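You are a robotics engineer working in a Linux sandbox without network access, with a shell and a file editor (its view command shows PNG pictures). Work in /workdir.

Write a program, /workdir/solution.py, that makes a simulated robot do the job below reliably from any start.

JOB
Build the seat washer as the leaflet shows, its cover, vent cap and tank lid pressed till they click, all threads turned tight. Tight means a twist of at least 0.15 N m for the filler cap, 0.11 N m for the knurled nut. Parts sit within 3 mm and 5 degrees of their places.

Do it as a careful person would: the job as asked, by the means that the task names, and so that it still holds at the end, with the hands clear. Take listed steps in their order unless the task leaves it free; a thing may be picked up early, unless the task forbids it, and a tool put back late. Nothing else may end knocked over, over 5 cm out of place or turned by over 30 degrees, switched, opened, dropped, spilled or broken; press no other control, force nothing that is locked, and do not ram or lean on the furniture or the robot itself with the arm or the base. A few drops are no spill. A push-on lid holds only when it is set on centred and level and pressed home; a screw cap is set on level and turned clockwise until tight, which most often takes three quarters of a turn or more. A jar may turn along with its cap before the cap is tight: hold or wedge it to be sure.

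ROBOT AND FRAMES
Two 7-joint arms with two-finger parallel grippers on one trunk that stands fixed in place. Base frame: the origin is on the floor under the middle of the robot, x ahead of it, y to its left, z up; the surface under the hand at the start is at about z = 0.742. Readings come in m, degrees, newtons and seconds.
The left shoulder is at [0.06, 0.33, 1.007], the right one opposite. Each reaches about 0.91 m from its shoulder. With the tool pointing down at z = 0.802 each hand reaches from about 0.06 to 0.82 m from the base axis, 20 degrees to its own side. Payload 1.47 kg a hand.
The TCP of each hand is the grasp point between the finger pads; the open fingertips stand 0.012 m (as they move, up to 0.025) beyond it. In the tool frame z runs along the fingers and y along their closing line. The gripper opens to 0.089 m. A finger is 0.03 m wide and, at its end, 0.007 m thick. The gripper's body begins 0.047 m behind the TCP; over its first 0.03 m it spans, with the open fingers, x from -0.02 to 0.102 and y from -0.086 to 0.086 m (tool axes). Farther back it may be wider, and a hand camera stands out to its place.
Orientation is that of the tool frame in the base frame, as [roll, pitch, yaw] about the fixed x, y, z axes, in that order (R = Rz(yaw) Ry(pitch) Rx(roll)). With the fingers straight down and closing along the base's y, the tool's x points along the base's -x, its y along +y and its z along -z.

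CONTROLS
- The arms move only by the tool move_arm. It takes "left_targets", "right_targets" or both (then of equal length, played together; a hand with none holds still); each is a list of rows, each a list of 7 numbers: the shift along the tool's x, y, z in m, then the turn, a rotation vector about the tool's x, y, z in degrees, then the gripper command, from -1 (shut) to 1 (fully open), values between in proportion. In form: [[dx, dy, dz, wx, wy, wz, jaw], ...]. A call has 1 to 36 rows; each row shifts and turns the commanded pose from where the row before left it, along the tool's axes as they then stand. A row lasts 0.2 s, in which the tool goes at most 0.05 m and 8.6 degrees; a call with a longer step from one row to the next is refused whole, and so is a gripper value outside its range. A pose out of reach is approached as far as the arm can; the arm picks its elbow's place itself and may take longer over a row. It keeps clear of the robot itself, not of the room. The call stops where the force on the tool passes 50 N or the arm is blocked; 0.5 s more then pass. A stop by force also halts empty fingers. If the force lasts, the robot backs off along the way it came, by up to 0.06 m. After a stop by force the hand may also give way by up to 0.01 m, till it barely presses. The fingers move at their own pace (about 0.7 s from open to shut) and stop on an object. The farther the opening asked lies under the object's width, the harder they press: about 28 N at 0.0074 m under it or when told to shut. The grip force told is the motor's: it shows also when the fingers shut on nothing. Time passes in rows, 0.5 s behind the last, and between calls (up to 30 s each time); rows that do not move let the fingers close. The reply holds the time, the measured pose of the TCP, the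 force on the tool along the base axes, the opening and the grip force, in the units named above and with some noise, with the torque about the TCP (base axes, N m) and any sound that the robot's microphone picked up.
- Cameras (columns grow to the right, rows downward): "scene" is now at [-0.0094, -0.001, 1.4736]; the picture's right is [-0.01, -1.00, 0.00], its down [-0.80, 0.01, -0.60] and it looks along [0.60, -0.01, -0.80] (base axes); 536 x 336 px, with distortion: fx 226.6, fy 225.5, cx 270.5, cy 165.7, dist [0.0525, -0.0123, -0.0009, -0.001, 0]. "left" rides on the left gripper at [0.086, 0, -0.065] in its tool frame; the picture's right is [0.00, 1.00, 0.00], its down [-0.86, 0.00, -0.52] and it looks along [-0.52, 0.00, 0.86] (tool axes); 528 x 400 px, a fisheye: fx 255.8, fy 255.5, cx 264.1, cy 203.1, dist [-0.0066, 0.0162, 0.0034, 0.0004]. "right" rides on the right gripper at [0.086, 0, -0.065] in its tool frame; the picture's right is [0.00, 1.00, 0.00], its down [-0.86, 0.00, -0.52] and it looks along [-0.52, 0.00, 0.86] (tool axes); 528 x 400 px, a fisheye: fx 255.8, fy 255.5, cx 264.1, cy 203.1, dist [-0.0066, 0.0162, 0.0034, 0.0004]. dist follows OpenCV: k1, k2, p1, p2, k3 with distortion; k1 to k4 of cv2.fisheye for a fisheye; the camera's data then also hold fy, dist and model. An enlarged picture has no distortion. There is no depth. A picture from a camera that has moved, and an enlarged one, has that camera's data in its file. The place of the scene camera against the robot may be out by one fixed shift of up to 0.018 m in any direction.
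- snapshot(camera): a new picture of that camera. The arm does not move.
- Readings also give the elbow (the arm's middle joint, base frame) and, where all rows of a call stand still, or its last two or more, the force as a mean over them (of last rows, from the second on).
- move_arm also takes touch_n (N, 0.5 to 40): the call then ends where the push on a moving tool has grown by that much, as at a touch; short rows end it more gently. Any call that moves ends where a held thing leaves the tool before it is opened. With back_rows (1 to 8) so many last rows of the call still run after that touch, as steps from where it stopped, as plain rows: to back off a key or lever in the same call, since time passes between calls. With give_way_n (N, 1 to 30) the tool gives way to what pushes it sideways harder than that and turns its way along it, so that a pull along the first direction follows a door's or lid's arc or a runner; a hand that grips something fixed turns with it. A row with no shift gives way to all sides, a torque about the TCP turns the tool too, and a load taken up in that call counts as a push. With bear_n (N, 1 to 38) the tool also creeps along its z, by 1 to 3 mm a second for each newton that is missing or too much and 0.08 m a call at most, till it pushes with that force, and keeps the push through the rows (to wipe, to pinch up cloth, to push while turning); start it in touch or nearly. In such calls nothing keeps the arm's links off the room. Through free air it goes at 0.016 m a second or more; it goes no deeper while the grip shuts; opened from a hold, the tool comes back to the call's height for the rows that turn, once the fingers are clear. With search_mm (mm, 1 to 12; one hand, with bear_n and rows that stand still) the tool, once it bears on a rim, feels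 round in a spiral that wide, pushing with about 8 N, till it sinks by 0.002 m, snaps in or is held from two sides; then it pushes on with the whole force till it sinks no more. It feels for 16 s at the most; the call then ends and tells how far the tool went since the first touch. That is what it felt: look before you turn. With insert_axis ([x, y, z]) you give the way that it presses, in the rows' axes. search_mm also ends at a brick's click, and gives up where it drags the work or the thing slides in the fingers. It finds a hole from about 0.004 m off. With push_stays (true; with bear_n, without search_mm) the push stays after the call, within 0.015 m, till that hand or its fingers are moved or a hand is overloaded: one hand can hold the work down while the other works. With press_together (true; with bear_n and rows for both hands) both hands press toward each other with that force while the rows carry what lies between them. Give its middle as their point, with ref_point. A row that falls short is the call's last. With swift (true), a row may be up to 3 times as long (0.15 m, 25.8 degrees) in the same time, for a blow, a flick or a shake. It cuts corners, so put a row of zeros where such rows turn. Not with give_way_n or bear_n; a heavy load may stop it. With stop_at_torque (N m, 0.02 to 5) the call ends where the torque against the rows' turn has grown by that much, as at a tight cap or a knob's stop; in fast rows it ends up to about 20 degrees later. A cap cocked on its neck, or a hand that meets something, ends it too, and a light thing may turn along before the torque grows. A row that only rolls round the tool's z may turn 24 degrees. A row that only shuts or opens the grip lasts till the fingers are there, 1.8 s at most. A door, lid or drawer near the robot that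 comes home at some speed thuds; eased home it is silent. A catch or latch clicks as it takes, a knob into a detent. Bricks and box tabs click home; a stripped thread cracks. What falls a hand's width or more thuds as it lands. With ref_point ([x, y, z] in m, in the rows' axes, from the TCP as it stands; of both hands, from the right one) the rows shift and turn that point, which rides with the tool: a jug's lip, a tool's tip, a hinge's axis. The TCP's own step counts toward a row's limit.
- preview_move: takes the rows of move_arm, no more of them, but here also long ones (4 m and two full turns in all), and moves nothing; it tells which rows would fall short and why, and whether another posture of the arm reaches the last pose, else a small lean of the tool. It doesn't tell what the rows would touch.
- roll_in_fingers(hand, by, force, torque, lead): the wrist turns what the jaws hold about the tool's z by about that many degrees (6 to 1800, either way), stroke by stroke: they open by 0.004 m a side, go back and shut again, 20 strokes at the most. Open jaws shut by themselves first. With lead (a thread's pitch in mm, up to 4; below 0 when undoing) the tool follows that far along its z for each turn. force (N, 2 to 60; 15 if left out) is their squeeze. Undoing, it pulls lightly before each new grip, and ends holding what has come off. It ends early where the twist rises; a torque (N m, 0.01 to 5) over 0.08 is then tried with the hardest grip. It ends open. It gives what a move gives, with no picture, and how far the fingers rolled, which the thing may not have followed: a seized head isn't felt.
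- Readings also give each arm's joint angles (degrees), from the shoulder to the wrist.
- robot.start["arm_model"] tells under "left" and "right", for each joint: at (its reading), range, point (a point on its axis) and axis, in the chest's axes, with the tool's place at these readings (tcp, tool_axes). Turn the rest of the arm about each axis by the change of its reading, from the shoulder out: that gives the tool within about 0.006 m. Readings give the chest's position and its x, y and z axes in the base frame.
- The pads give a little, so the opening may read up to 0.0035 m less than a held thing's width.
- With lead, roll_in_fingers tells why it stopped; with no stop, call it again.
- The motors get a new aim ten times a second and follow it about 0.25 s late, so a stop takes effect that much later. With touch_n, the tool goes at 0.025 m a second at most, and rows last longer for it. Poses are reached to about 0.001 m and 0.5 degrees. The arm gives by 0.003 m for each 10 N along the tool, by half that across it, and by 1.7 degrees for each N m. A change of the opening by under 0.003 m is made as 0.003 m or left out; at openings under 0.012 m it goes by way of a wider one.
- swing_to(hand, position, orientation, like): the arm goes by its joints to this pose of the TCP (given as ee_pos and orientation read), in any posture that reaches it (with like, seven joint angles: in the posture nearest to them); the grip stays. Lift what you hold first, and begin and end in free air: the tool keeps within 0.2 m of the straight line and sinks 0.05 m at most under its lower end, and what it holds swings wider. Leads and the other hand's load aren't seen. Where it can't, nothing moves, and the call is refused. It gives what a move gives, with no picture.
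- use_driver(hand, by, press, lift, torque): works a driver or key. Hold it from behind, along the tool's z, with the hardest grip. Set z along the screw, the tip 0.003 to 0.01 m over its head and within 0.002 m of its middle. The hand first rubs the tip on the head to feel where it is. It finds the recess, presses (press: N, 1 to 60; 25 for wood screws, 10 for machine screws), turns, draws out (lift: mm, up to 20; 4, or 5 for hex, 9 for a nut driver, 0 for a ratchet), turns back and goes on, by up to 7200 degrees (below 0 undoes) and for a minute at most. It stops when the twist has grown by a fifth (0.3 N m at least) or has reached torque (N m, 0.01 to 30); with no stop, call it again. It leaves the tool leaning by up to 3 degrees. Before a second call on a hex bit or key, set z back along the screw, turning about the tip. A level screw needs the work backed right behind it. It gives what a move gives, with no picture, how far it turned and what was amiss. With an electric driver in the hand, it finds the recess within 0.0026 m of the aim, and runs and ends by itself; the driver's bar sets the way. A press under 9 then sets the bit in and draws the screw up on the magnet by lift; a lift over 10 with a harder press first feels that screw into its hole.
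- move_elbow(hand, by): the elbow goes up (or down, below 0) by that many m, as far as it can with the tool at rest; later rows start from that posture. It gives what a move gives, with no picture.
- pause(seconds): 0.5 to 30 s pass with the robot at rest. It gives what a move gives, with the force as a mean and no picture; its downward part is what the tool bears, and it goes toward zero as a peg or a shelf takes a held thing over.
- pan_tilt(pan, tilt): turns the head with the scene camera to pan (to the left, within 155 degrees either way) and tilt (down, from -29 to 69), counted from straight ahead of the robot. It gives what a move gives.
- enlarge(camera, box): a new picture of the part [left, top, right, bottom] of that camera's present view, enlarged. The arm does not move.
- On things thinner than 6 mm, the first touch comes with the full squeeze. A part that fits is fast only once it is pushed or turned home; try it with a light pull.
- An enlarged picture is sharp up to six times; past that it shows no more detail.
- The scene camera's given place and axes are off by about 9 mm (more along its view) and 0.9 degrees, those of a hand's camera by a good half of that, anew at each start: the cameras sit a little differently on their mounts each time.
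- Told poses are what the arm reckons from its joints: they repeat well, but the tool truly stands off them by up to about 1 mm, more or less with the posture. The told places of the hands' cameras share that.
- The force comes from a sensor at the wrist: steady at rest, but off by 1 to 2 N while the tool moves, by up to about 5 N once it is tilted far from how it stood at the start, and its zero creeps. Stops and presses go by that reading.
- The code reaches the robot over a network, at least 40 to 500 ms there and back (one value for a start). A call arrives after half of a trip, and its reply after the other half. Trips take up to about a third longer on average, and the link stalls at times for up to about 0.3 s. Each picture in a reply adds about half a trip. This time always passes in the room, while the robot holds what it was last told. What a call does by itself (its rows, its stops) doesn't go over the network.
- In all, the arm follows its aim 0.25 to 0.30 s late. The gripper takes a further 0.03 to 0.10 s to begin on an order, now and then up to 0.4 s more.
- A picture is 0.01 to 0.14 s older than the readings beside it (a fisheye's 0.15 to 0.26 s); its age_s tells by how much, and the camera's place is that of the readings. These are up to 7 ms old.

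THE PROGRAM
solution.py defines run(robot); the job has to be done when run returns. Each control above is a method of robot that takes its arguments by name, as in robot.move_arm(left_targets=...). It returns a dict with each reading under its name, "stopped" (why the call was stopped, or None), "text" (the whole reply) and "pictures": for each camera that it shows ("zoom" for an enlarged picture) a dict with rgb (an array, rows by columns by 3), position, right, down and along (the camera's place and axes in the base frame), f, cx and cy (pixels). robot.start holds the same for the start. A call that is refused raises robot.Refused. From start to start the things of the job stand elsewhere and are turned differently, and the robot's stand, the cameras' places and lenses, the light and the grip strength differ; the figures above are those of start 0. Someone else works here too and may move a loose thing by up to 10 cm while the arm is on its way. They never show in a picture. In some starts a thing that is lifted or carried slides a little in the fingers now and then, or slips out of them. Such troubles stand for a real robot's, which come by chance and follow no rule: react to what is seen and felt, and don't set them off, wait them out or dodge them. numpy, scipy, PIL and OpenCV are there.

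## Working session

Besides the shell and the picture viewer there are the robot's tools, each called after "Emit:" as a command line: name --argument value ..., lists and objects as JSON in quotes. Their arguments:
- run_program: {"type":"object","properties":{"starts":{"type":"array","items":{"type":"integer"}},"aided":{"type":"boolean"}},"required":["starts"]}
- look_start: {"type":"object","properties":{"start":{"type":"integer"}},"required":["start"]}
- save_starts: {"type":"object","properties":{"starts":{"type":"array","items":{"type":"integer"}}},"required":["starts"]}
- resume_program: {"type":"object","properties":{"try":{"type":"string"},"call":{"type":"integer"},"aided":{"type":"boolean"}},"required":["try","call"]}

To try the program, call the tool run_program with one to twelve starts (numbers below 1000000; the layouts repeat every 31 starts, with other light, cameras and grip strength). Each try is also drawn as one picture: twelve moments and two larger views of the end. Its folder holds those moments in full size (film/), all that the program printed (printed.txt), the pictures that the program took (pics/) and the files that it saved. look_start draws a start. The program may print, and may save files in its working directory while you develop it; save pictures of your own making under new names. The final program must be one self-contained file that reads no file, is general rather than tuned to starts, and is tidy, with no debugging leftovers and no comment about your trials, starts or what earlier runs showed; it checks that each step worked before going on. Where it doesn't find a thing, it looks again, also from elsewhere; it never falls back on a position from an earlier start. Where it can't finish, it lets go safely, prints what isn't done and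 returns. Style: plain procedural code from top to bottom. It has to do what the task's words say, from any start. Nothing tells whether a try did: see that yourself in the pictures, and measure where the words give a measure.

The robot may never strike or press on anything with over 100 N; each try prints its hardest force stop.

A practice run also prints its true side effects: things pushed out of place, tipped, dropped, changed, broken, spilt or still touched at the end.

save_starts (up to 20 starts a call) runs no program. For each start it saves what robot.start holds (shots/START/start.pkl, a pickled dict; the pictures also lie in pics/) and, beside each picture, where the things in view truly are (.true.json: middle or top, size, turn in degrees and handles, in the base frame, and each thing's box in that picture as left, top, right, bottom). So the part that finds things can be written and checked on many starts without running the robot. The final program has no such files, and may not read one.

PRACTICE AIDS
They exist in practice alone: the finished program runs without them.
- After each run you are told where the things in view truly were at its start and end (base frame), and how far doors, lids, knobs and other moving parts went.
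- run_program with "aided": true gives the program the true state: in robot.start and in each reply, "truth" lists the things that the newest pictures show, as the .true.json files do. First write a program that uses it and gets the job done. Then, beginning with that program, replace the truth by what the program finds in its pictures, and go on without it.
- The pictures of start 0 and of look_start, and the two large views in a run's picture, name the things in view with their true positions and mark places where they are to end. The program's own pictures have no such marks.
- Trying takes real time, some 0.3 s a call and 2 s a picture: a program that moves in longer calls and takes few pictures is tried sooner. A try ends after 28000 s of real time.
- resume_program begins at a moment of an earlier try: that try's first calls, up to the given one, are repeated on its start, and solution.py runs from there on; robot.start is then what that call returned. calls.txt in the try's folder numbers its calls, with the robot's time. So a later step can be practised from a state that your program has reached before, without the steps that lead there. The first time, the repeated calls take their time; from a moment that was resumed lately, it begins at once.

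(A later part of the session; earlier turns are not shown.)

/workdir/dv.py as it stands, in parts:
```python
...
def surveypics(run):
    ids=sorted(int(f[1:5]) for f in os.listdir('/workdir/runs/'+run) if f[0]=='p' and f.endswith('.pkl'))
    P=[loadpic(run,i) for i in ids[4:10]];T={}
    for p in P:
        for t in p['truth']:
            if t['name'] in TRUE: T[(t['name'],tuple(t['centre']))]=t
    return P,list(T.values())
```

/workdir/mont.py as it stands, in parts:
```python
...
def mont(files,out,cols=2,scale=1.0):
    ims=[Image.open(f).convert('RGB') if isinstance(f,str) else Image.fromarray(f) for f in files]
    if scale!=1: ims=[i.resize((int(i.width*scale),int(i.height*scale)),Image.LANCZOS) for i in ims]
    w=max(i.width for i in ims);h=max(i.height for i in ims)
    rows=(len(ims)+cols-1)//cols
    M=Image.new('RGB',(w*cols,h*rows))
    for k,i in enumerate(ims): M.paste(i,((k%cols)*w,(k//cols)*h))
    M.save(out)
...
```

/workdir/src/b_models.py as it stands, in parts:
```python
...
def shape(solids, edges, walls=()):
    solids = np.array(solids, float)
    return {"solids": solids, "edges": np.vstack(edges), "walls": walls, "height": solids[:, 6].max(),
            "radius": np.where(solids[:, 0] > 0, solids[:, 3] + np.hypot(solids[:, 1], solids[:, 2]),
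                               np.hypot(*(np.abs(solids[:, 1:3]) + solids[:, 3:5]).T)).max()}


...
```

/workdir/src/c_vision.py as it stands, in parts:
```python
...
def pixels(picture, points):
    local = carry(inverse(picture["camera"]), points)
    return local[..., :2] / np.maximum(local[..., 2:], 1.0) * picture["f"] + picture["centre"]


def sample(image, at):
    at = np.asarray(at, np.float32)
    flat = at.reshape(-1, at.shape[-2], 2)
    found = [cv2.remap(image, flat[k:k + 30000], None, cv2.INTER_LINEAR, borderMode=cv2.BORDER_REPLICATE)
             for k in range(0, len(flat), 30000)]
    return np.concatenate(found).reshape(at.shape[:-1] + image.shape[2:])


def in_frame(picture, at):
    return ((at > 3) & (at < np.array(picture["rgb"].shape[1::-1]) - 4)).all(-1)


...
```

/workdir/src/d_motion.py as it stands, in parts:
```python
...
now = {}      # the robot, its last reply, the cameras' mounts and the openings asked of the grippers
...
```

```bash
cd /workdir && cat src/d_motion.py src/f_planning.py
```

```text
# ---------------------------------------------------------------- moving the arms

SIDE = {"left": 1, "right": -1}
now = {}      # the robot, its last reply, the cameras' mounts and the openings asked of the grippers
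things = {}   # name -> kind, pose and whether it has been fitted to the washer


class Trouble(Exception):
    """A step went wrong and has to be tried afresh."""


def call(control, **arguments):
    reply = getattr(now["robot"], control)(**arguments)
    if "clock" in reply:
        now["reply"] = reply
    return reply


def tool(hand):
    pose = shift(*np.array(now["reply"][hand + "_ee_pos"]) * 1000)
    pose[:3, :3] = Rotation.from_euler("xyz", now["reply"][hand + "_orientation"], degrees=True).as_matrix()
    return pose


def opening(hand):
    return now["reply"][hand + "_finger_gap"] * 1000


def shoulder(hand):
    return np.array([60, 330 * SIDE[hand], 1007])


def pointing(heading, tilt):
    """The fingers down with the camera toward the heading, and tilted to point that way."""
    return turn(Z * heading) @ turn(-Y * tilt) @ turn(X * 180)


def outward(hand, poses):
    """The bearing of the wrist from the shoulder."""
    return bearing((poses[..., :3, 3] - 247 * poses[..., :3, 2] - shoulder(hand)).T)


def wrist_roll(hand, poses):
    """How far the hand is rolled from the middle of its range, where the camera faces outward."""
    return wrap(bearing(poses[..., :3, 1].T) + 90 - outward(hand, poses))


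def spare_reach(hand, poses):
    along = poses[..., :3, 2]
    to_wrist = poses[..., :3, 3] - 247 * along - shoulder(hand)
    height = (to_wrist * along).sum(-1)
    return 648.9 - np.hypot(np.linalg.norm(to_wrist - height[..., None] * along, axis=-1) - 76, height)


def leaned(hand, pose):
    """The pose, leaned outward about the TCP as far as it takes to reach it."""
    axis = np.cross(unit((pose[:3, 3] - shoulder(hand)) * (1, 1, 0)), Z)
    for _ in range(40):
        if spare_reach(hand, pose) > 6:
            break
        pose = turn(axis, pose[:3, 3]) @ pose
    return pose


def roll_between(hand, start, end):
    """The turn about the upright from one pose to another, the way round that keeps the wrist off its stop."""
    roll = wrist_roll(hand, end) - wrist_roll(hand, start) + outward(hand, end) - outward(hand, start)
    return roll if abs(wrap(roll)) > 40 else wrap(roll)


def between(hand, start, end, share):
    roll = roll_between(hand, start, end)
    pose = turn(Z * roll * share) @ turn(turn_of(turn(-Z * roll) @ end @ inverse(start)) * share) @ start
    pose[:3, 3] = start[:3, 3] + share * (end[:3, 3] - start[:3, 3])
    return pose


def way(hand, start, end, step, bend):
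    """The poses of the rows from start to end, at most step and bend apart."""
    count = int(max(np.linalg.norm(end[:3, 3] - start[:3, 3]) / step, abs(roll_between(hand, start, end)) / bend)) + 1
    while True:
        poses = [start] + [leaned(hand, between(hand, start, end, k / count)) for k in range(1, count)] + [end]
        if count > 100 or all(np.linalg.norm(turn_of(b @ inverse(a))) < bend for a, b in zip(poses, poses[1:])):
            return poses[1:]
        count += 1


def row(hand, change=np.eye(4)):
    jaw = np.clip(2 * now["asked"][hand] / FULLY_OPEN - 1, -1, 1)
    return [float(value) for value in (*change[:3, 3] / 1000, *turn_of(change), jaw)]


def move(hand, *goals, step=45, bend=8.4, rest=0, **options):
    """Moves through the goals, then rests for some rows. Returns the reply."""
    poses = [tool(hand)]
    for goal in goals:
        poses += way(hand, poses[-1], goal, step, bend)
    rows = [row(hand, inverse(a) @ b) for a, b in zip(poses, poses[1:])] + [row(hand)] * rest
    for first in range(0, len(rows), 36):
        reply = call("move_arm", **{hand + "_targets": rows[first:first + 36]}, **options)
        if reply["stopped"]:
            break
    return reply


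def miss(hand, goal):
    """How far the tool is from the goal, counting a degree as a millimetre."""
    change = inverse(tool(hand)) @ goal
    return np.linalg.norm(np.r_[change[:3, 3], turn_of(change)])


def go(hand, *goals, step=45, within=8):
    """Moves through free air and corrects until the tool is that near the last goal."""
    for _ in range(4):
        stopped = move(hand, *goals, step=step, rest=2)["stopped"]
        if stopped and "left the tool" not in stopped:
            raise Trouble("the arm was stopped on its way")
        goals = goals[-1:]
        if miss(hand, goals[0]) < within:
            return
    if miss(hand, goals[0]) > within + 2:
        raise Trouble("the arm can't reach there")


def lower(hand, goal):
    """Lowers the open fingers round something, feeling for what might be in their way."""
    move(hand, goal, step=5, rest=2, touch_n=5)
    if miss(hand, goal) > 3:
        raise Trouble("the fingers met something")


def grip(hand, *gaps):
    """Sets the fingers to one opening after the other and lets them come to rest."""
    rows = []
    for now["asked"][hand] in gaps:
        rows += [row(hand)] * 2
    call("move_arm", **{hand + "_targets": rows + [row(hand)]})


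def raised(pose, by):
    return shift(z=by) @ pose


def at_height(hand, pose, height):
    return leaned(hand, raised(pose, now["floor"] + height - pose[2, 3]))


def swing(hand, pose):
    """Swings the empty hand, high over the table, to a pose with the elbow up."""
    if tool(hand)[2, 3] < now["floor"] + HIGH - 10:
        go(hand, at_height(hand, tool(hand), HIGH))
    like = [-SIDE[hand] * outward(hand, pose), -10, 0, 100, 0, 60, SIDE[hand] * wrist_roll(hand, pose)]
    orientation = Rotation.from_matrix(pose[:3, :3]).as_euler("xyz", degrees=True)
    try:
        call("swing_to", hand=hand, position=(pose[:3, 3] / 1000).tolist(), orientation=orientation.tolist(),
             like=[float(angle) for angle in like])
    except now["robot"].Refused:
        go(hand, pose)


def park(hand):
    pose = shift(380, 500 * SIDE[hand], now["floor"] + 300) @ pointing(0, 14)
    if miss(hand, pose) > 30:
        swing(hand, pose)


def other(hand):
    return "left" if hand == "right" else "right"


def take_turn(hand):
    """Gets the other hand out of this one's way."""
    park(other(hand))


HIGH = 250
# ---------------------------------------------------------------- planning
# How a kind of part is held: its width, the heights over its foot between which the pads touch it,
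# the bearing of the line that the fingers close along (None: any), the squeeze in mm, the most tilt.

HOLDS = {
    "seal": (25.8, 1.2, 8.5, None, 2.8, 12),
    "boot": (42.6, 27.5, 36, None, 3.5, 12),
    "motor": (35.6, 35, 54, None, 8, 24),
    "impeller": (46.8, 1.5, 12, None, 8, 16),
    "nut": (21.6, 5, 13, None, 14, 16),
    "cover": (58, 74, 97, None, 8, 24),
    "foam": (43.6, 9, 18, None, 3.5, 12),
    "vent": (58.4, 4, 21, None, 8, 20),
    "clean": (58.6, 68, 95, 0, 8, 24),
    "strainer": (30.8, 16, 23, None, 6, 12),
    "cap": (41.6, 5, 23, None, 8, 20),
    "waste": (59, 70, 96, 0, 8, 24),
    "float": (29.8, 5, 18, None, 6, 16),
    "lid": (14.4, 11, 27.5, 0, 8, 20),
    "nozzle": (54.2, 62, 80, 0, 8, 20),
}
LEEWAY = 14   # how much wider than a part the fingers are opened round it


def hold(kind, spin, tilt):
    """The tool's pose on a part, in the part's frame."""
    width, low, high, *_ = HOLDS[kind]
    tip = low + 13 * np.sin(np.radians(abs(tilt)))
    middle = (tip + high) / 2
    depth = (middle - tip) / np.cos(np.radians(tilt))
    return shift(z=middle) @ pointing(spin, tilt) @ shift(z=depth - fingertip(width))


def spins(kind, step=15):
    closing = HOLDS[kind][3]
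    return np.arange(0, 360, step) if closing is None else np.array([closing - 90, closing + 90])


def room(poses, gap, others):
    """For each pose of the tool, how near the hand comes to the other things."""
    balls = hand_balls(gap)
    points = np.einsum("nij,bj->nbi", poses[:, :3, :3], balls[:, :3]) + poses[:, None, :3, 3]
    nearest = np.full(points.shape[:2], 40.0)
    for model, pose in others:
        local = carry(inverse(pose), points)
        near = ((np.hypot(local[..., 0], local[..., 1]) < model["radius"] + balls[:, 3] + 40)
                & (local[..., 2] < model["height"] + balls[:, 3] + 40))
        gaps = distance(model["solids"], local[near]) - np.broadcast_to(balls[:, 3], near.shape)[near]
        nearest[near] = np.minimum(nearest[near], gaps)
    over_table = np.where(balls[:, 3] > 5, points[..., 2] - balls[:, 3] - now["floor"], 40)
    return np.minimum(nearest, over_table).min(1)


def trespass(poses):
    """How far the hand stands out over the area of the parts, where it isn't known what stands."""
    balls = hand_balls(60)
    points = np.einsum("nij,bj->nbi", poses[:, :3, :3], balls[:, :3]) + poses[:, None, :3, 3]
    low, high = now["area"]
    beyond = np.maximum(np.maximum(low[1] - points[..., 1], points[..., 1] - high[1]), points[..., 0] - high[0])
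    return np.maximum(beyond + balls[:, 3] - 0.5 * np.maximum(points[..., 2] - now["floor"] - 150, 0), 0).max(1)


def view_blocked(poses, point, others):
    """For each pose of the tool, whether something stands between its camera and a point."""
    eyes = (poses @ CAMERA_MOUNT)[:, None, :3, 3]
    points = point + (eyes - point) * np.linspace(0.3, 0.9, 7)[:, None]
    return np.min([distance(model["solids"], carry(inverse(pose), points)).min(1) for model, pose in others], 0) < 2


def costs(hand, poses, gap, others, point, rise):
    """How bad each pose of the tool is for working at a point, coming from rise above it."""
    reach = np.minimum(spare_reach(hand, poses), spare_reach(hand, raised(poses, rise)))
    roll = np.abs(wrist_roll(hand, poses))
    cost = np.where((reach > 4) & (roll < 150), 0.0, np.inf)
    live = np.isfinite(cost)
    if live.any():
        poses, reach, roll = poses[live], reach[live], roll[live]
        free = np.min([room(raised(poses, by), gap, others) for by in (0, rise / 2, rise)], 0)
        cost[live] = (np.where(free > 0.5, 60 / (np.maximum(free, 0) + 1), np.inf) + 60 / reach + (roll / 90) ** 3
                      + trespass(poses) / 5 + 6 * view_blocked(poses, point, others))
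    return cost


def plan(name, goal, rise):
    """Chooses the hand, its hold on a part, and the part's pose at the goal. Returns the cost too."""
    kind, start = things[name]["kind"], things[name]["pose"]
    width, _, high, _, _, most_tilt = HOLDS[kind]
    others, best = bodies(name), (np.inf, None, None, None)
    for tilt in np.arange(-most_tilt, most_tilt + 1, 4):
        holds = np.array([hold(kind, spin, tilt) for spin in spins(kind)])
        for hand in SIDE:
            taking = costs(hand, start @ holds, width + LEEWAY + 4, others, carry(start, Z * high), 30)
            if np.isfinite(taking.min()):
                leaving = costs(hand, goal @ holds, width + 8, others, carry(goal, Z * rise), rise + 8)
                cost = taking.min() + leaving.min() + (tilt / 6) ** 2 + 2 * (tilt != 0)
                if cost < best[0]:
                    chosen = holds[taking.argmin()]
                    best = (cost, hand, chosen, goal @ holds[leaving.argmin()] @ inverse(chosen))
    return best
```

```bash
cd /workdir && cat src/g_handling.py src/h_threads.py
```

```text
# ---------------------------------------------------------------- handling parts
# The leaflet's steps: the part, what it sits on, its place there, how far above
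# that place it first meets anything, the push that seats it, and how it is made fast.

STEPS = [
    ("first seal", "base", (*CLEAN_SIDE, 24), 8, 8, None),
    ("second seal", "base", (*DIRTY_SIDE, 24), 8, 8, None),
    ("boot", "base", (0, 0, 24), 26, 8, None),
    ("motor", "boot", (0, 0, 4), 32, 10, None),
    ("impeller", "motor", (0, 0, 57.5), 24, 8, None),
    ("nut", "motor", (0, 0, 69.5), 12, 4, "thread"),
    ("cover", "base", (0, 0, 24), 86, 30, "click"),
    ("foam", "cover", (0, 0, 96), 8, 5, None),
    ("vent", "cover", (0, 0, 97), 18, 30, "click"),
    ("clean", "base", (*CLEAN_SIDE, 32.7), 16, 12, None),
    ("strainer", "clean", (0, 0, 99), 15, 5, None),
    ("cap", "clean", (0, 0, 102), 21, 5, "thread"),
    ("waste", "base", (*DIRTY_SIDE, 32.7), 16, 12, None),
    ("float", "waste", (0, 0, 69), 28, 4, None),
    ("lid", "waste", (0, 0, 90), 6, 30, "click"),
    ("nozzle", "base", (*HOLDER, 24), 23, 8, None),
]


def place_of(step, like=None):
    """Where a step's part belongs; of the poses that come to the same, the one turned most like another."""
    name, parent, place = step[:3]
    pose = things[parent]["pose"] @ shift(*place)
    if like is None:
        return pose
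    spin = bearing((inverse(pose) @ like)[:3, 0])
    return pose @ turn(Z * (spin if HOLDS[things[name]["kind"]][3] is None else 180 * np.round(spin / 180)))


def pick(name, hand, chosen):
    """Takes a part and returns its pose in the tool's frame."""
    width, low, high, _, squeeze, _ = HOLDS[things[name]["kind"]]
    now["asked"][hand] = width + LEEWAY
    rise = high - low + 10
    go(hand, leaned(hand, raised(things[name]["pose"] @ chosen, 120)), raised(things[name]["pose"] @ chosen, rise))
    picture = look(hand, middle_of(name), 200)
    share = sight(picture, name, 6, (3, 3, 0.7, 0.2, 0.2, 3))
    if not sight(picture, name, 3, (3, 3, 1, 6, 6, 3), least=share + 0.1) and not share:
        raise Trouble("it isn't where it was")
    grasp = things[name]["pose"] @ chosen
    go(hand, raised(grasp, rise), within=1)
    lower(hand, grasp)
    grip(hand, width + 2, width - squeeze)
    if not holding(name, hand):
        raise Trouble("the fingers missed it")
    seen = inverse(tool(hand)) @ things[name]["pose"]
    in_hand = turn(Y * turn_of(seen @ chosen)[1]) @ inverse(chosen)
    in_hand[:3, 3] = seen[:3, 3] * (1, 0, 1)
    return in_hand


def holding(name, hand):
    return abs(opening(hand) + 1.5 - HOLDS[things[name]["kind"]][0]) < 5


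def convey(name, hand, in_hand, goal):
    """Carries a part over whatever stands near its way, and lowers it to the goal."""
    start, end = tool(hand), goal @ inverse(in_hand)
    track = np.linspace(start[:2, 3], end[:2, 3], 12)
    tops = [carry(pose, Z * model["height"])[2] for model, pose in bodies(name)
            if np.linalg.norm(track - pose[:2, 3], axis=1).min() < model["radius"] + 100]
    level = max(*tops, goal[2, 3]) + 20
    go(hand, raised(start, 25), step=15, within=99)
    go(hand, leaned(hand, raised(start, level - (start @ in_hand)[2, 3])), leaned(hand, raised(end, level - goal[2, 3])), end)
    things[name]["pose"] = tool(hand) @ in_hand


def line_up(step, hand, in_hand, rise):
    """Sees the held part and its place in one picture and brings the one right over the other."""
    name, parent = step[:2]
    picture = look(hand, carry(place_of(step), Z * step[3]), 280)
    base_seen = sight(picture, "base", 5, (3, 3, 1.5, 0.2, 0.2, 1))
    parent_seen = parent != "base" and sight(picture, parent, 2, (1, 1, 0.2, 0.5, 0.5, 1))
    if not base_seen and not parent_seen:
        raise Trouble("the base isn't where it was")
    sight_held(picture, name, in_hand)
    in_hand = inverse(picture["tool"]) @ things[name]["pose"]
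    seat = place_of(step, things[name]["pose"])
    go(hand, seat @ shift(z=rise) @ inverse(in_hand), within=0.7)
    return in_hand, seat


def height_over(seat, pose):
    return (inverse(seat) @ pose)[2, 3]


def proud(hand, in_hand, seat):
    """How far the held part stands over its seat."""
    return height_over(seat, tool(hand) @ in_hand)


def press(hand, axis, force, rows, **options):
    return call("move_arm", **{hand + "_targets": [row(hand)] * rows}, bear_n=force,
                insert_axis=(axis @ tool(hand)[:3, :3]).tolist(), **options)


def let_go(name, hand):
    grip(hand, HOLDS[things[name]["kind"]][0] + 8)
    go(hand, raised(tool(hand), 35), step=12, within=99)
# ---------------------------------------------------------------- threads
# For each thread: its pitch, and the twist to turn it to, which lies well over the one asked for.

THREADS = {"nut": (1.0, 0.15), "cap": (3.0, 0.21)}


def strokes_for(name, hand, others, most):
    """The longest clockwise run of holds, 10 degrees apart, in which the hand can turn a part where it sits."""
    pose, best = things[name]["pose"], []
    facing = outward(hand, pose @ hold(name, 0, 0)) - bearing(pose[:3, 0])
    for tilt in np.arange(0, HOLDS[name][5] + 1, 4):
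        holds = np.array([hold(name, facing + roll, tilt) for roll in range(140, -141, -10)])
        good = (spare_reach(hand, raised(pose @ holds, 8)) > 5) & (room(pose @ holds, HOLDS[name][0] + 8, others) > 1)
        for first in sorted(range(len(good)), key=lambda k: abs(k + most / 2 - len(good) / 2)):
            count = np.argmin(np.r_[good[first:first + most], False])
            if count > len(best) + 1:
                best = holds[first:first + count]
    return best


def arc(hand, name, end):
    """Poses that lead the hand round a part's axis to the end pose."""
    middle, start = things[name]["pose"], tool(hand)
    roll = roll_between(hand, start, end)
    unrolled = turn(-middle[:3, 2] * roll, middle[:3, 3]) @ end
    shares = np.linspace(0, 1, int(abs(roll) / 19.5) + 2)[1:]
    return [turn(middle[:3, 2] * roll * k, middle[:3, 3]) @ between(hand, start, unrolled, k) for k in shares]


def come_round(name, hand, holds):
    """Brings the open fingers down round a part that sits on its thread."""
    if len(holds) < 4:
        raise Trouble("there is no room to turn it")
    pose = things[name]["pose"] @ holds[0]
    now["asked"][hand] = HOLDS[name][0] + 8
    if np.linalg.norm((tool(hand) - pose)[:3, 3]) > 20:
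        swing(hand, at_height(hand, pose, HIGH))
        go(hand, raised(pose, 25), within=1)
        lower(hand, pose)


def stroke(name, hand, holds, seat, **options):
    """Rolls back round a part, grips it, turns it through the holds and lets go. Returns whether it was stopped."""
    width, _, _, _, squeeze, _ = HOLDS[name]
    start = things[name]["pose"]
    move(hand, *arc(hand, name, start @ holds[0]), bend=21, rest=2, swift=True)
    go(hand, start @ holds[0], within=1.2)
    grip(hand, width - squeeze)
    if not holding(name, hand):
        raise Trouble("the fingers missed it")
    end = start @ shift(z=-np.clip(height_over(seat, start), 0, THREADS[name][0] * (len(holds) - 1) / 36))
    stopped = move(hand, *arc(hand, name, end @ holds[-1]), **options)["stopped"]
    things[name]["pose"] = end
    grip(hand, width + 8)
    return stopped


def steady_motor(hand):
    """Pinches the impeller from the side with the other hand, so that the motor can't turn along with the nut.

    Returns the holds in which this hand can turn the nut beside it.
    """
    helper, impeller = other(hand), things["impeller"]["pose"]
    width, _, _, _, squeeze, _ = HOLDS["impeller"]
    toward = bearing(shoulder(helper) - impeller[:3, 3]) - bearing(impeller[:3, 0])
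    best = (-np.inf, None, [])
    for aside in range(-60, 61, 10):
        for tilt in (50, 55, 60):
            pose = impeller @ shift(z=4) @ pointing(toward + aside, -tilt) @ shift(12.5, 0, 7 - fingertip(width))
            free = room(np.array([raised(pose, by) for by in (0, 30, 60)]), width + LEEWAY, bodies("impeller", "nut")).min()
            if free > 2:
                holds = strokes_for("nut", hand, bodies("nut") + [(hand_shape(width), pose)], 6)
                merit = 3 * len(holds) - 40 / free - abs(aside) / 20 - abs(tilt - 55) / 5
                if merit > best[0]:
                    best = (merit, pose, holds)
    _, pose, holds = best
    if len(holds) < 4:
        raise Trouble("there is no room to hold the motor")
    take_turn(helper)
    now["asked"][helper] = width + LEEWAY
    swing(helper, raised(pose, 170))
    go(helper, raised(pose, 35), within=1)
    lower(helper, pose)
    grip(helper, width + 2, width - squeeze)
    if not holding("impeller", helper):
        raise Trouble("the fingers missed the impeller")
    return holds


def screw(step):
    """Turns a part that rests on the start of its thread down until it is tight."""
    name, seat = step[0], place_of(step)
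    pitch, torque = THREADS[name]
    hand = max(SIDE, key=lambda hand: spare_reach(hand, seat @ hold(name, 0, 0)))
    take_turn(hand)
    holds = strokes_for(name, hand, bodies(name), 29 if name == "nut" else 14)
    come_round(name, hand, holds)
    if name == "nut":
        turns = height_over(seat, things[name]["pose"]) / pitch * 1.15 + 0.3
        for _ in range(int(np.ceil(turns * 36 / (len(holds) - 1)))):
            stroke(name, hand, holds, seat, bend=21, rest=1, swift=True)
        let_go(name, hand)
        holds = steady_motor(hand)
        come_round(name, hand, holds)
    for _ in range(30):
        if stroke(name, hand, holds, seat, bend=4, stop_at_torque=torque):
            break
    else:
        raise Trouble("it doesn't get tight")
    let_go(name, hand)
    if name == "nut":
        park(hand)
        let_go("impeller", other(hand))
    return hand
```

```bash
cd /workdir && cat build.py dev.py dv.py xlib.py x2.py t3.py t4.py; ls runs; ls runs/026_start0
```

```text
"""build.py [exp.py|-] [run_dir tag]   (no arguments: the final program)"""
import glob,sys,base64,pickle
src='\n\n'.join(open(f).read().rstrip('\n')+'\n' for f in sorted(glob.glob('/workdir/src/[a-z]_*.py')))
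if len(sys.argv)>1:
    st=None
    if len(sys.argv)>3:
        raw=open(f'/workdir/runs/{sys.argv[2]}/state_{sys.argv[3]}.pkl','rb').read();d=pickle.loads(raw);d['calls']=int(sys.argv[4]) if len(sys.argv)>4 else d['calls'];raw=pickle.dumps(d);st=base64.b64encode(raw).decode();print('resume at call',pickle.loads(raw)['calls'])
    src+='\nRESUME=%r\n'%st+open('/workdir/dev.py').read()+open('/workdir/xlib.py').read()
    if sys.argv[1]!='-': src+=open(sys.argv[1]).read()
compile(src,'solution.py','exec');open('/workdir/solution.py','w').write(src);print(src.count('\n'),'lines')

# ================================================================ development hooks
import pickle, time, base64, traceback, os
np.set_printoptions(precision=2, suppress=True, linewidth=170)
DEV = {"calls": 0, "pics": 0, "truth": {}, "items": {}}
LOG = open("log.txt", "w")
def note(*a):
    print(*a, file=LOG, flush=True)
def pstr(T): return '%s tilt %.1f yaw %.1f' % (T[:3, 3].round(2), angle_between(T[:3, 2], Z), bearing(T[:3, 0]))
def dstr(a, b):
    d = inverse(a) @ b
    return 'd%s r%s' % ((b - a)[:3, 3].round(2), turn_of(b @ inverse(a)).round(2))
_call = call
def call(control, **k):
    DEV["calls"] += 1
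    try:
        r = _call(control, **k)
    except Exception as e:
        note('#%d' % DEV["calls"], control, 'REFUSED', e); raise
    if r.get("truth"): DEV["truth"] = r["truth"]
    if "clock" in r:
        h = k.get("hand") or ("left" if "left_targets" in k else "right" if "right_targets" in k else DEV.get("hand", "left"))
        DEV["hand"] = h
        opts = {a: (np.round(b, 2).tolist() if isinstance(b, list) else b) for a, b in k.items() if a not in ("hand", "position", "orientation", "like") and not a.endswith("_targets")}
        extra = {a: b for a, b in r.items() if a not in DEV["keys"] and "joints allow" not in a and not a.startswith("stopped") and "mean force" not in a}
        note('#%d' % DEV["calls"], '%.0fs' % r["clock"], control[:5], h[0].upper(), len(k.get(h + "_targets", "")), opts or '', (np.array(r[h + "_ee_pos"]) * 1000).round(1).tolist(),
             'F', r[h + "_contact_force"], 'Tz', r[h + "_wrist_torque"][2], 'g %.1f' % (r[h + "_finger_gap"] * 1000), r[h + "_grasp_force"],
             ('J%s' % np.round(r[h + "_joint angles"]).astype(int).tolist()) if len(k.get(h + "_targets", "123456789")) > 8 and control != "pause" else '', (r["stopped"] or '').replace("the force on the tool changed by as much as was asked","TOUCH").split("; the commanded")[0], extra or '')
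    return r
_enlarged = enlarged
def enlarged(hand, box):
    p = _enlarged(hand, box); DEV["pics"] += 1; p["id"] = DEV["calls"]; p["hand"] = hand
    ok, png = cv2.imencode('.png', p["rgb"])
    pickle.dump(dict({k: v for k, v in p.items() if k not in ("tone", "fields", "noise", "rgb")}, png=png, things=pickle.loads(pickle.dumps(things)), truth=DEV["truth"],
                     now={k: v for k, v in now.items() if k not in ("robot", "reply")}), open("p%04d.pkl" % p["id"], "wb"))
    note('#%d' % DEV["calls"], 'picture', hand)
    return p
def _mark(picture, name):
    if "id" in picture:
        with open("p%04d.pkl" % picture["id"], "ab") as f: pickle.dump((name, things[name]["pose"]), f)
_sight = sight
def sight(picture, name, *a, **k):
    before = things[name]["pose"]; s = _sight(picture, name, *a, **k)
    note('   sight', name, s if not isinstance(s, float) else round(s, 2), dstr(before, things[name]["pose"]), pstr(things[name]["pose"])); _mark(picture, name)
    return s
_sight_held = sight_held
def sight_held(picture, name, in_hand, *a, **k):
    s = _sight_held(picture, name, in_hand, *a, **k); d = inverse(picture["tool"]) @ things[name]["pose"]
    note('   held', name, s if not isinstance(s, float) else round(s, 2), dstr(in_hand, d)); _mark(picture, name)
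    return s
def checkpoint(tag, **extra):
    note('=== checkpoint', tag, 'call', DEV["calls"])
    pickle.dump(dict(now={k: v for k, v in now.items() if k not in ("robot", "reply")}, things=things, calls=DEV["calls"], extra=extra), open("state_%s.pkl" % tag.replace(' ', '_'), "wb"))
def dev_begin(robot):
    DEV["keys"] = set(robot.start) | {"truth", "taken"}
    DEV["keys"] = {k for k in DEV["keys"] if k.startswith(("left_", "right_", "chest", "head")) or k in ("stopped", "text", "clock", "pictures", "arm_model", "truth")}
    if RESUME:
        s = pickle.loads(base64.b64decode(RESUME)); now.update(s["now"]); things.update(s["things"]); DEV["calls"] = s["calls"]
        now.update(robot=robot, reply=robot.start)
        return s["extra"]
TRUE = {"washer base": "base", "clean tank": "clean", "strainer": "strainer", "waste tank": "waste", "float": "float", "motor boot": "boot", "motor": "motor", "impeller": "impeller",
        "foam filter": "foam", "brush nozzle": "nozzle", "filler cap": "cap", "tank lid": "lid", "knurled nut": "nut", "motor cover": "cover", "tank seal": "seal", "vent cap": "vent"}
import glob,pickle,sys,time
for f in sorted(glob.glob('/workdir/src/[a-y]_*.py')): exec(compile(open(f).read(),f,'exec'))
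from mont import mont
np.set_printoptions(precision=2,suppress=True,linewidth=170)
def oldpic(p,mount=None):
    T=np.eye(4);T[:3,3]=p['tool'][0]*1000;T[:3,:3]=p['tool'][1]
    return develop(dict(rgb=p['rgb'],f=p['f'],centre=np.array([p['cx'],p['cy']]),tool=T,camera=T@(CAMERA_MOUNT if mount is None else mount),gap=p.get('gap',.0888)*1000))
def oldmount(c):
    return CAMERA_MOUNT@shift(*c[:3]*1000)@turn(np.degrees(c[3:]))
def overlay(pic,items,sc=1,gamma=False):
    im=pic['rgb']
    if gamma: im=(np.sqrt(im/255.)*255).astype(np.uint8)
    im=cv2.resize(im,None,fx=sc,fy=sc,interpolation=cv2.INTER_CUBIC)
    for model,pose,others in items:
        for p in pixels(pic,carry(pose,outline(pic,model,pose,others)[:,:3])):
            cv2.circle(im,(int(((p[0]+.5)*sc-.5)*16),int(((p[1]+.5)*sc-.5)*16)),14,(255,0,255),-1,cv2.LINE_AA,4)
    return im
def pstr(T): return '%s tilt %.1f yaw %.1f'%(T[:3,3].round(2),angle_between(T[:3,2],Z),bearing(T[:3,0]))
def fitparams(make,g,pics,poses,slack=(5,5,1.0,.3,.3,10),prior=0.3):
    """fit named dimensions of a model (edges only) over pictures"""
    from scipy.optimize import least_squares
    K=list(g);x0=np.array([g[k] for k in K],float);x=x0.copy();P0=list(poses);poses=list(poses);n=len(pics)
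    for w in(2,1.5,1.0,.7,.5,.5):
        m=make(dict(zip(K,x)));M=[]
        for i,p in enumerate(pics):
            eye=p['camera'][:3,3];E=m['edges'];W=carry(poses[i],E[:,:3])
            ok=in_frame(p,pixels(p,W))&unhidden(W,eye,m,poses[i],-.35)&unhidden(W,eye,hand_shape(p['gap']),p['tool'],-.1)
            at,nr=edge_normals(p,poses[i],E);d,s=nearest_edges(p,at,nr,max(1.5,w*pixels_per_mm(p,poses[i][:3,3])));M.append((at+nr*d[:,None],nr,ok&(s>2)))
        def mk(i,d): return shift(*d[:3])@turn(d[3:],P0[i][:3,3])@P0[i]
        def res(v):
            E=make(dict(zip(K,v)))['edges'];D=v[len(K):].reshape(n,6)
            return np.concatenate([((pixels(p,carry(mk(i,D[i]),E[:,:3]))-M[i][0])*M[i][1]).sum(1)*M[i][2] for i,p in enumerate(pics)]+[(v[:len(K)]-x0)*prior,(D/slack).ravel()*2])
        D=np.zeros(n*6) if w==2 else v[len(K):]
        v=least_squares(res,np.r_[x,D],loss='soft_l1',f_scale=.6,max_nfev=12).x;x=v[:len(K)];poses=[mk(i,v[len(K):].reshape(n,6)[i]) for i in range(n)]
    return dict(zip(K,x.round(2).tolist())),poses
def loadpic(run,i):
    f=open('/workdir/runs/%s/p%04d.pkl'%(run,i),'rb');p=pickle.load(f);p['rgb']=cv2.imdecode(p['png'],1);p['marks']=[]
    while True:
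        try: p['marks'].append(pickle.load(f))
        except EOFError: break
    return develop(p)
def restore(p):
    things.clear();things.update(pickle.loads(pickle.dumps(p['things'])));now.update(p['now'])
def showpics(run,ids,out='v.png',cols=3,sc=1,dots=True,gamma=True):
    ims=[]
    for i in ids:
        p=loadpic(run,i);restore(p)
        for n,T in p['marks']: things[n]['pose']=T
        ims.append(overlay(p,[(*body(n),bodies(n)) for n in dict(p['marks'])] if dots else [],1,gamma)[::-1,::-1])
    mont(ims,out,cols,sc)
import json
TRUE = {"washer base": "base", "clean tank": "clean", "strainer": "strainer", "waste tank": "waste", "float": "float", "motor boot": "boot", "motor": "motor", "impeller": "impeller",
        "foam filter": "foam", "brush nozzle": "nozzle", "filler cap": "cap", "tank lid": "lid", "knurled nut": "nut", "motor cover": "cover", "tank seal": "seal", "vent cap": "vent"}
def truth(s):
    d={}
    for c in ('scene','left','right'):
        t=json.load(open(f'/workdir/shots/{s}/pics/000_{c}.true.json'))
        for x in [v for v in t.values() if isinstance(v,list)][0] if isinstance(t,dict) else t: d[(x['name'],tuple(x['centre']))]=x
    return list(d.values())
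def scene(s):
    things.clear()
    for t in truth(s):
        k=TRUE[t["name"]];n=k
        if k=="seal": n="second seal" if "first seal" in things else "first seal"
        T=shift(t["centre"][0]*1000,t["centre"][1]*1000,742)@turn(Z*t["yaw"])
        if t.get('tilt',0)>45: T=raised(T,29)@turn(Y*90)@shift(z=-52)
        things[n]={"kind":k,"pose":T,"fitted":False}
    P=np.array([t["pose"][:2,3] for t in things.values()]);now["area"]=(P.min(0)-30,P.max(0)+30);now['floor']=742
import os
def surveypics(run):
    ids=sorted(int(f[1:5]) for f in os.listdir('/workdir/runs/'+run) if f[0]=='p' and f.endswith('.pkl'))
    P=[loadpic(run,i) for i in ids[4:10]];T={}
    for p in P:
        for t in p['truth']:
            if t['name'] in TRUE: T[(t['name'],tuple(t['centre']))]=t
    return P,list(T.values())
def from_truth(robot):
    for t in robot.start["truth"]:
        k=TRUE[t["name"]];n=k
        if k=="seal": n="second seal" if "first seal" in things else "first seal"
        things[n]={"kind":k,"pose":shift(t["centre"][0]*1000,t["centre"][1]*1000,742)@turn(Z*t["yaw"]),"fitted":False}
    things["vent"]={"kind":"vent","pose":shift(383,-344,742),"fitted":False}
    P=np.array([t["pose"][:2,3] for t in things.values()]);now["area"]=(P.min(0)-30,P.max(0)+30)
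def fetch(step):
    name=step[0]
    cost,hand,chosen,goal=plan(name,place_of(step),step[3]);note('plan',name,cost,hand,pstr(things[name]["pose"]@chosen),pstr(goal@inverse(inverse(chosen))))
    take_turn(hand)
    swing(hand,at_height(hand,things[name]["pose"]@chosen,HIGH))
    in_hand=pick(name,hand,chosen)
    convey(name,hand,in_hand,goal@shift(z=step[3]+8))
    in_hand,seat=line_up(step,hand,in_hand,step[3]+2)
    return hand,in_hand,seat
def tr(hand,*names):
    call('snapshot',camera=hand)
    for t in DEV['truth']:
        if TRUE.get(t['name']) in names: note('    TRUE',t['name'],t['centre'],t['foot_top_z'],'yaw',t['yaw'],'tilt',t['tilt'])
def run(robot):
    dev_begin(robot)
    now.update(robot=robot,reply=robot.start,mount={},asked={h:FULLY_OPEN for h in SIDE},floor=742)
    for h in SIDE:
        calibrate(h);note('mount',h,dstr(CAMERA_MOUNT,now["mount"][h]))
    for x,y in ((520,220),(720,220),(720,-40),(720,-300),(520,-300),(520,-40)): overview(x,y)
    for h in SIDE: grip(h,0,0)
exec(open("dv.py").read())
import time
class Stop(Exception): pass
def take_turn(h): pass
def swing(h,p): print('   helper',h,pstr(p),'heading',bearing(-p[:3,2]).round());
def go(*a,**k): pass
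lower=grip=go
def holding(*a): return True
now['asked']={}
for s in range(16):
    scene(s)
    for st in STEPS[:6]: things[st[0]].update(pose=place_of(st),fitted=True)
    seat=things['nut']['pose'];name='nut'
    hand = max(SIDE, key=lambda hand: spare_reach(hand, seat @ hold(name, 0, 0)))
    t=time.time();h=strokes_for(name,hand,bodies(name),29);print(s,hand,len(h),angle_between(h[0][:3,2],-Z).round())
    h=steady_motor(hand);print('   ',len(h),angle_between(h[0][:3,2],-Z).round(),wrist_roll(hand,seat@h[[0,-1]]),round(time.time()-t,1))
exec(open("dv.py").read())
now['floor']=0
imp=shift(z=86);nut=shift(z=98)
H=imp@shift(z=6)@pointing(180,-55)@shift(x=12.5,z=7-fingertip(46.8))
print(H.round(2))
T=np.array([nut@hold('nut',s,0) for s in range(0,181,10)])
print(room(T,29.6,[(hand_shape(46.8),H)]).round())
b=hand_balls(46.8);A=carry(H,b[:,:3]);c=hand_balls(29.6);B=carry(T[9],c[:,:3])
D=np.linalg.norm(A[:,None]-B[None],axis=2)-b[:,3][:,None]-c[:,3][None]
for k in np.argsort(D.ravel())[:5]:
    i,j=np.unravel_index(k,D.shape);print(D[i,j].round(1),b[i],c[j],A[i],B[j])
002_start1
003_start0
004_start0
005_start0
006_start0
007_start0
008_start0
009_start0
009_start1
009_start10
009_start2
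010_start0
011_start0
012_start0
013_start0
014_start0
015_start0
016_start0
017_start0
018_start0
019_start0
020_start0
021_start0
022_start0
023_start0
024_start0
025_start0
026_start0
026_start1
026_start10
026_start11
026_start2
026_start3
026_start4
026_start5
026_start6
026_start7
026_start8
026_start9
calls.txt
film
film.png
log.txt
p0002.pkl
p0004.pkl
p0006.pkl
p0008.pkl
p0012.pkl
p0015.pkl
p0019.pkl
p0022.pkl
p0025.pkl
p0028.pkl
pics
printed.txt
solution.py
```

```bash
cd /workdir && cat runs/026_start3/log.txt | cut -c1-200; cat mont.py; python3 - <<'E'
exec(open('dv.py').read())
P,T=surveypics('026_start3')
for t in T: print({k:v for k,v in t.items() if k not in('box',)})
mont([p['rgb'][::-1,::-1] for p in P],'v.png',3,1)
E
```

```text
#1 2s move_ L 3  [446.9, 122.4, 1007.8] F [-0.1, 0.0, 0.1] Tz 0.0 g 20.4 0.1   
#2 picture left
#3 4s move_ L 3  [446.9, 122.4, 1007.8] F [0.0, 0.0, 0.1] Tz 0.0 g 88.8 0.0   
#4 picture left
mount left d[-2.6  -4.35  4.69] r[-0.38  0.08 -0.31]
#5 6s move_ R 3  [424.8, -251.0, 1004.4] F [0.0, 0.0, -0.1] Tz 0.0 g 19.6 0.0   
#6 picture right
#7 8s move_ R 3  [424.8, -251.0, 1004.4] F [-0.1, 0.0, 0.0] Tz 0.0 g 88.8 0.1   
#8 picture right
mount right d[ 3.64  0.47 -5.57] r[ 0.2  -0.67 -0.49]
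#9 12s swing R 0  [380.1, -499.9, 1042.1] F [-0.1, -0.1, -0.1] Tz 0.02 g 88.8 0.2 J[-64, -37, 25, 137, 26, 68, -50]  
#10 16s swing L 0  [451.9, 220.3, 1016.2] F [0.1, -0.3, 1.5] Tz 0.01 g 88.8 0.0 J[48, -27, -26, 135, -20, 57, 32]  
#11 17s move_ L 3  [451.8, 220.3, 1016.2] F [0.0, -0.4, 1.5] Tz 0.02 g 88.8 0.2   
#12 picture left
#13 19s swing L 0  [652.2, 220.3, 1016.5] F [0.4, -0.4, 2.0] Tz 0.02 g 88.8 0.1 J[11, 14, 0, 96, -3, 57, 13]  
#14 20s move_ L 3  [651.8, 219.8, 1016.7] F [0.1, -0.1, 1.4] Tz 0.02 g 88.8 0.1   
#15 picture left
#16 23s swing L 0  [379.5, 500.0, 1041.8] F [0.1, -0.2, 1.4] Tz 0.02 g 88.8 0.0 J[-64, -37, 25, 137, 26, 68, -50]  
#17 26s swing R 0  [652.1, -39.1, 1017.3] F [-0.1, 0.0, 0.1] Tz 0.01 g 88.8 0.0 J[28, 27, 0, 76, -8, 65, 31]  
#18 27s move_ R 3  [652.0, -39.6, 1017.2] F [-0.1, 0.0, -0.1] Tz 0.01 g 88.8 0.0   
#19 picture right
#20 28s swing R 0  [650.9, -300.0, 1017.0] F [0.0, -0.5, -0.2] Tz 0.03 g 88.8 0.0 J[3, 12, 0, 99, -1, 56, 3]  
#21 30s move_ R 3  [651.3, -300.0, 1017.0] F [0.0, -0.3, -0.3] Tz 0.02 g 88.8 0.0   
#22 picture right
#23 31s swing R 0  [451.1, -300.3, 1017.0] F [0.0, -0.4, -0.2] Tz 0.02 g 88.8 0.1 J[26, -29, -18, 139, -14, 56, 16]  
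#24 32s move_ R 3  [451.5, -300.2, 1016.5] F [0.0, -0.2, -0.1] Tz 0.02 g 88.8 0.1   
#25 picture right
#26 34s swing R 0  [451.4, -38.7, 1016.7] F [0.1, -0.3, -0.1] Tz 0.02 g 88.8 0.1 J[42, -6, -1, 119, -11, 57, 46]  
#27 35s move_ R 3  [452.2, -40.2, 1016.7] F [0.1, -0.2, -0.1] Tz 0.01 g 88.8 0.0   
#28 picture right
#29 38s move_ L 5  [379.9, 499.9, 1042.0] F [0.1, -0.3, 1.7] Tz 0.02 g 0.0 23.1   
#30 40s move_ R 5  [452.2, -40.1, 1016.7] F [0.1, -0.2, -0.1] Tz 0.02 g 0.0 22.3   
import sys
from PIL import Image
def mont(files,out,cols=2,scale=1.0):
    ims=[Image.open(f).convert('RGB') if isinstance(f,str) else Image.fromarray(f) for f in files]
    if scale!=1: ims=[i.resize((int(i.width*scale),int(i.height*scale)),Image.LANCZOS) for i in ims]
    w=max(i.width for i in ims);h=max(i.height for i in ims)
    rows=(len(ims)+cols-1)//cols
    M=Image.new('RGB',(w*cols,h*rows))
    for k,i in enumerate(ims): M.paste(i,((k%cols)*w,(k//cols)*h))
    M.save(out)
if __name__=='__main__':
    mont(sys.argv[4:],sys.argv[1],int(sys.argv[2]),float(sys.argv[3]))
{'name': 'washer base', 'centre': [0.722, -0.151, 0.766], 'size': [0.27, 0.14, 0.048], 'yaw': -95.0, 'tilt': 0, 'foot_top_z': [0.742, 0.79]}
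{'name': 'tank seal', 'centre': [0.642, 0.134, 0.746], 'size': [0.026, 0.026, 0.008], 'yaw': -84.0, 'tilt': 0, 'foot_top_z': [0.742, 0.751]}
{'name': 'tank seal', 'centre': [0.81, 0.121, 0.746], 'size': [0.026, 0.026, 0.008], 'yaw': 17.0, 'tilt': 0, 'foot_top_z': [0.742, 0.751]}
{'name': 'clean tank', 'centre': [0.724, 0.127, 0.799], 'size': [0.059, 0.093, 0.114], 'yaw': -84.0, 'tilt': 0, 'foot_top_z': [0.742, 0.856]}
{'name': 'strainer', 'centre': [0.584, -0.131, 0.753], 'size': [0.031, 0.031, 0.023], 'yaw': 23.0, 'tilt': 0, 'foot_top_z': [0.742, 0.765]}
{'name': 'waste tank', 'centre': [0.801, -0.376, 0.79], 'size': [0.059, 0.093, 0.096], 'yaw': -72.0, 'tilt': 0, 'foot_top_z': [0.742, 0.838]}
{'name': 'float', 'centre': [0.45, -0.314, 0.751], 'size': [0.03, 0.03, 0.018], 'yaw': -61.0, 'tilt': 0, 'foot_top_z': [0.742, 0.76]}
{'name': 'motor boot', 'centre': [0.508, 0.085, 0.76], 'size': [0.043, 0.043, 0.036], 'yaw': 18.0, 'tilt': 0, 'foot_top_z': [0.742, 0.778]}
{'name': 'motor', 'centre': [0.487, 0.001, 0.782], 'size': [0.036, 0.036, 0.081], 'yaw': -47.0, 'tilt': 0, 'foot_top_z': [0.742, 0.823]}
{'name': 'impeller', 'centre': [0.492, -0.19, 0.748], 'size': [0.047, 0.047, 0.012], 'yaw': 69.0, 'tilt': 0, 'foot_top_z': [0.742, 0.754]}
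{'name': 'foam filter', 'centre': [0.542, -0.274, 0.751], 'size': [0.044, 0.044, 0.018], 'yaw': -167.0, 'tilt': 0, 'foot_top_z': [0.742, 0.76]}
{'name': 'brush nozzle', 'centre': [0.548, -0.377, 0.786], 'size': [0.054, 0.02, 0.088], 'yaw': -134.0, 'tilt': 0, 'foot_top_z': [0.742, 0.83]}
{'name': 'filler cap', 'centre': [0.788, 0.047, 0.754], 'size': [0.042, 0.042, 0.024], 'yaw': -26.0, 'tilt': 0, 'foot_top_z': [0.742, 0.766]}
{'name': 'tank lid', 'centre': [0.634, -0.374, 0.756], 'size': [0.059, 0.093, 0.028], 'yaw': -165.0, 'tilt': 0, 'foot_top_z': [0.742, 0.769]}
{'name': 'knurled nut', 'centre': [0.698, 0.028, 0.748], 'size': [0.022, 0.022, 0.013], 'yaw': 121.0, 'tilt': 0, 'foot_top_z': [0.742, 0.755]}
{'name': 'motor cover', 'centre': [0.49, -0.098, 0.771], 'size': [0.058, 0.058, 0.104], 'yaw': 166.0, 'tilt': 90, 'foot_top_z': [0.742, 0.8]}
```

View /workdir/v.png

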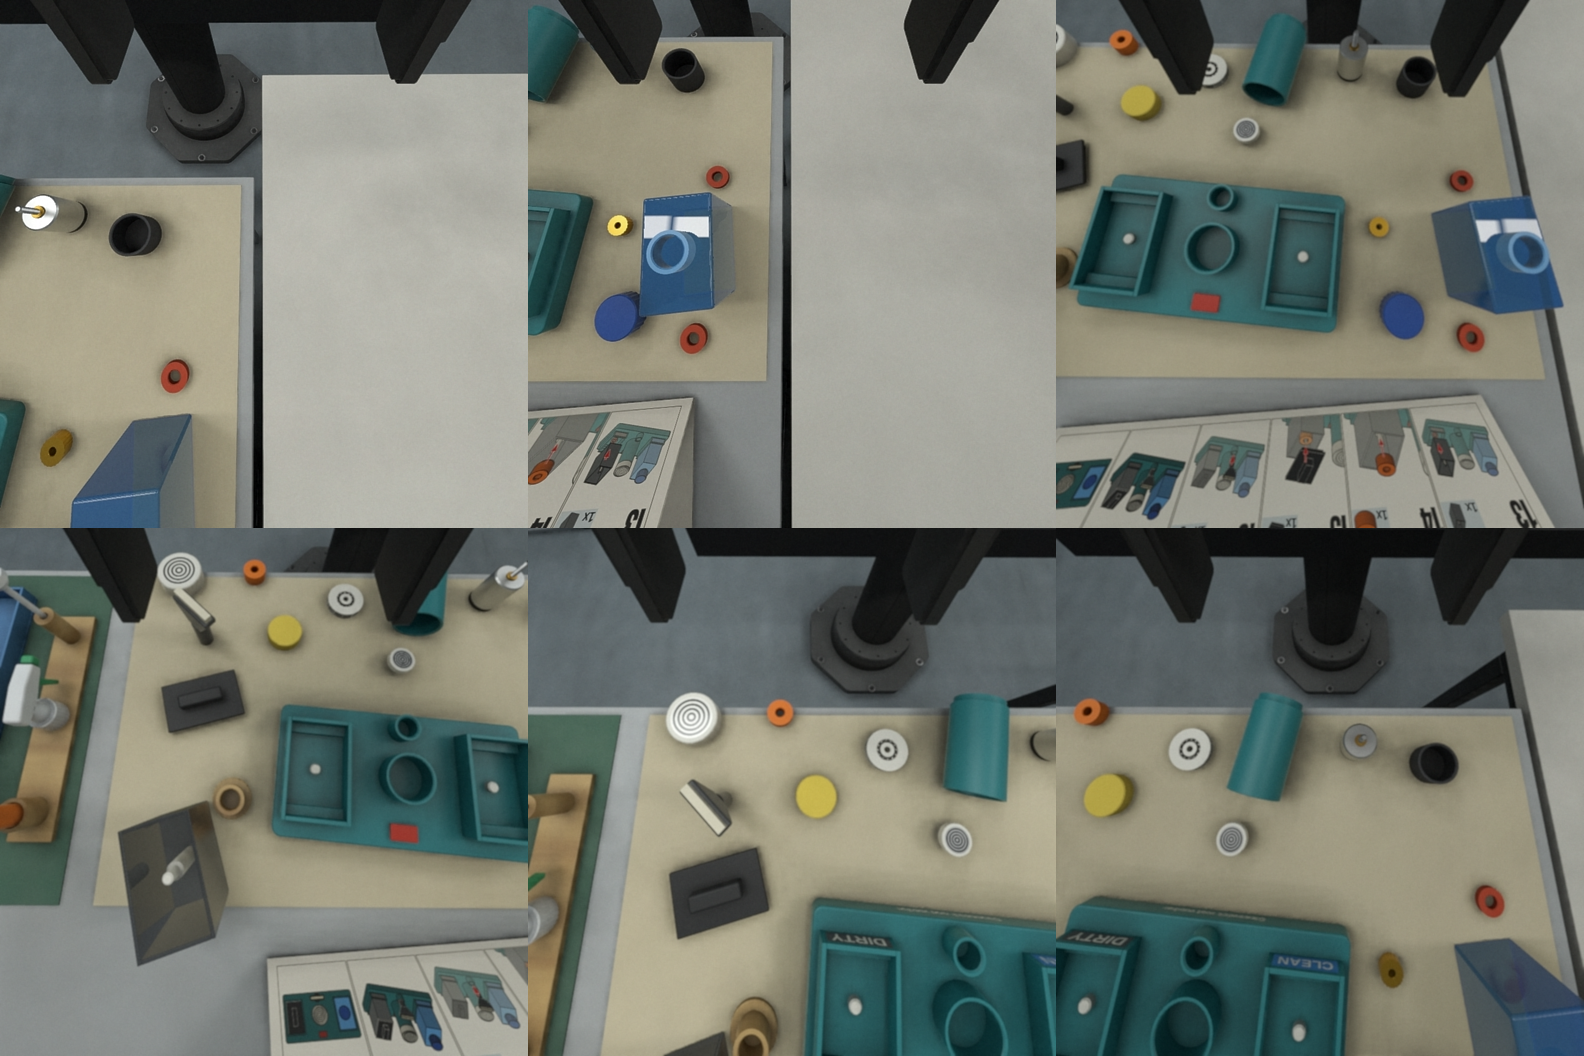

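```bash
cd /workdir && cat > t5.py <<'E'
exec(open('dv.py').read())
now['floor']=742
ims=[]
for s in range(12):
    P,T=surveypics('026_start%d'%s)
    # top-down mosaic
    xs=np.arange(280,960,2.);ys=np.arange(-560,560,2.)
    G=np.stack([*np.meshgrid(xs[::-1],ys[::-1],indexing='ij'),np.full((len(xs),len(ys)),742.)],-1)
    best=np.full(G.shape[:2],1e9);im=np.zeros(G.shape,np.uint8)
    for p in P:
        at=pixels(p,G);c=sample(p['rgb'],at);d=np.linalg.norm(G[...,:2]-p['camera'][:2,3]-(30,0),axis=-1)+1e9*~in_frame(p,at)+500*(at[...,1]>430)
        m=d<best;im[m]=c[m];best[m]=d[m]
    cv2.putText(im,str(s),(5,25),0,.9,(255,0,255),2)
    ims.append(im)
mont(ims,'v.png',3,1)
E
python3 t5.py
```

```text
(no output)
```

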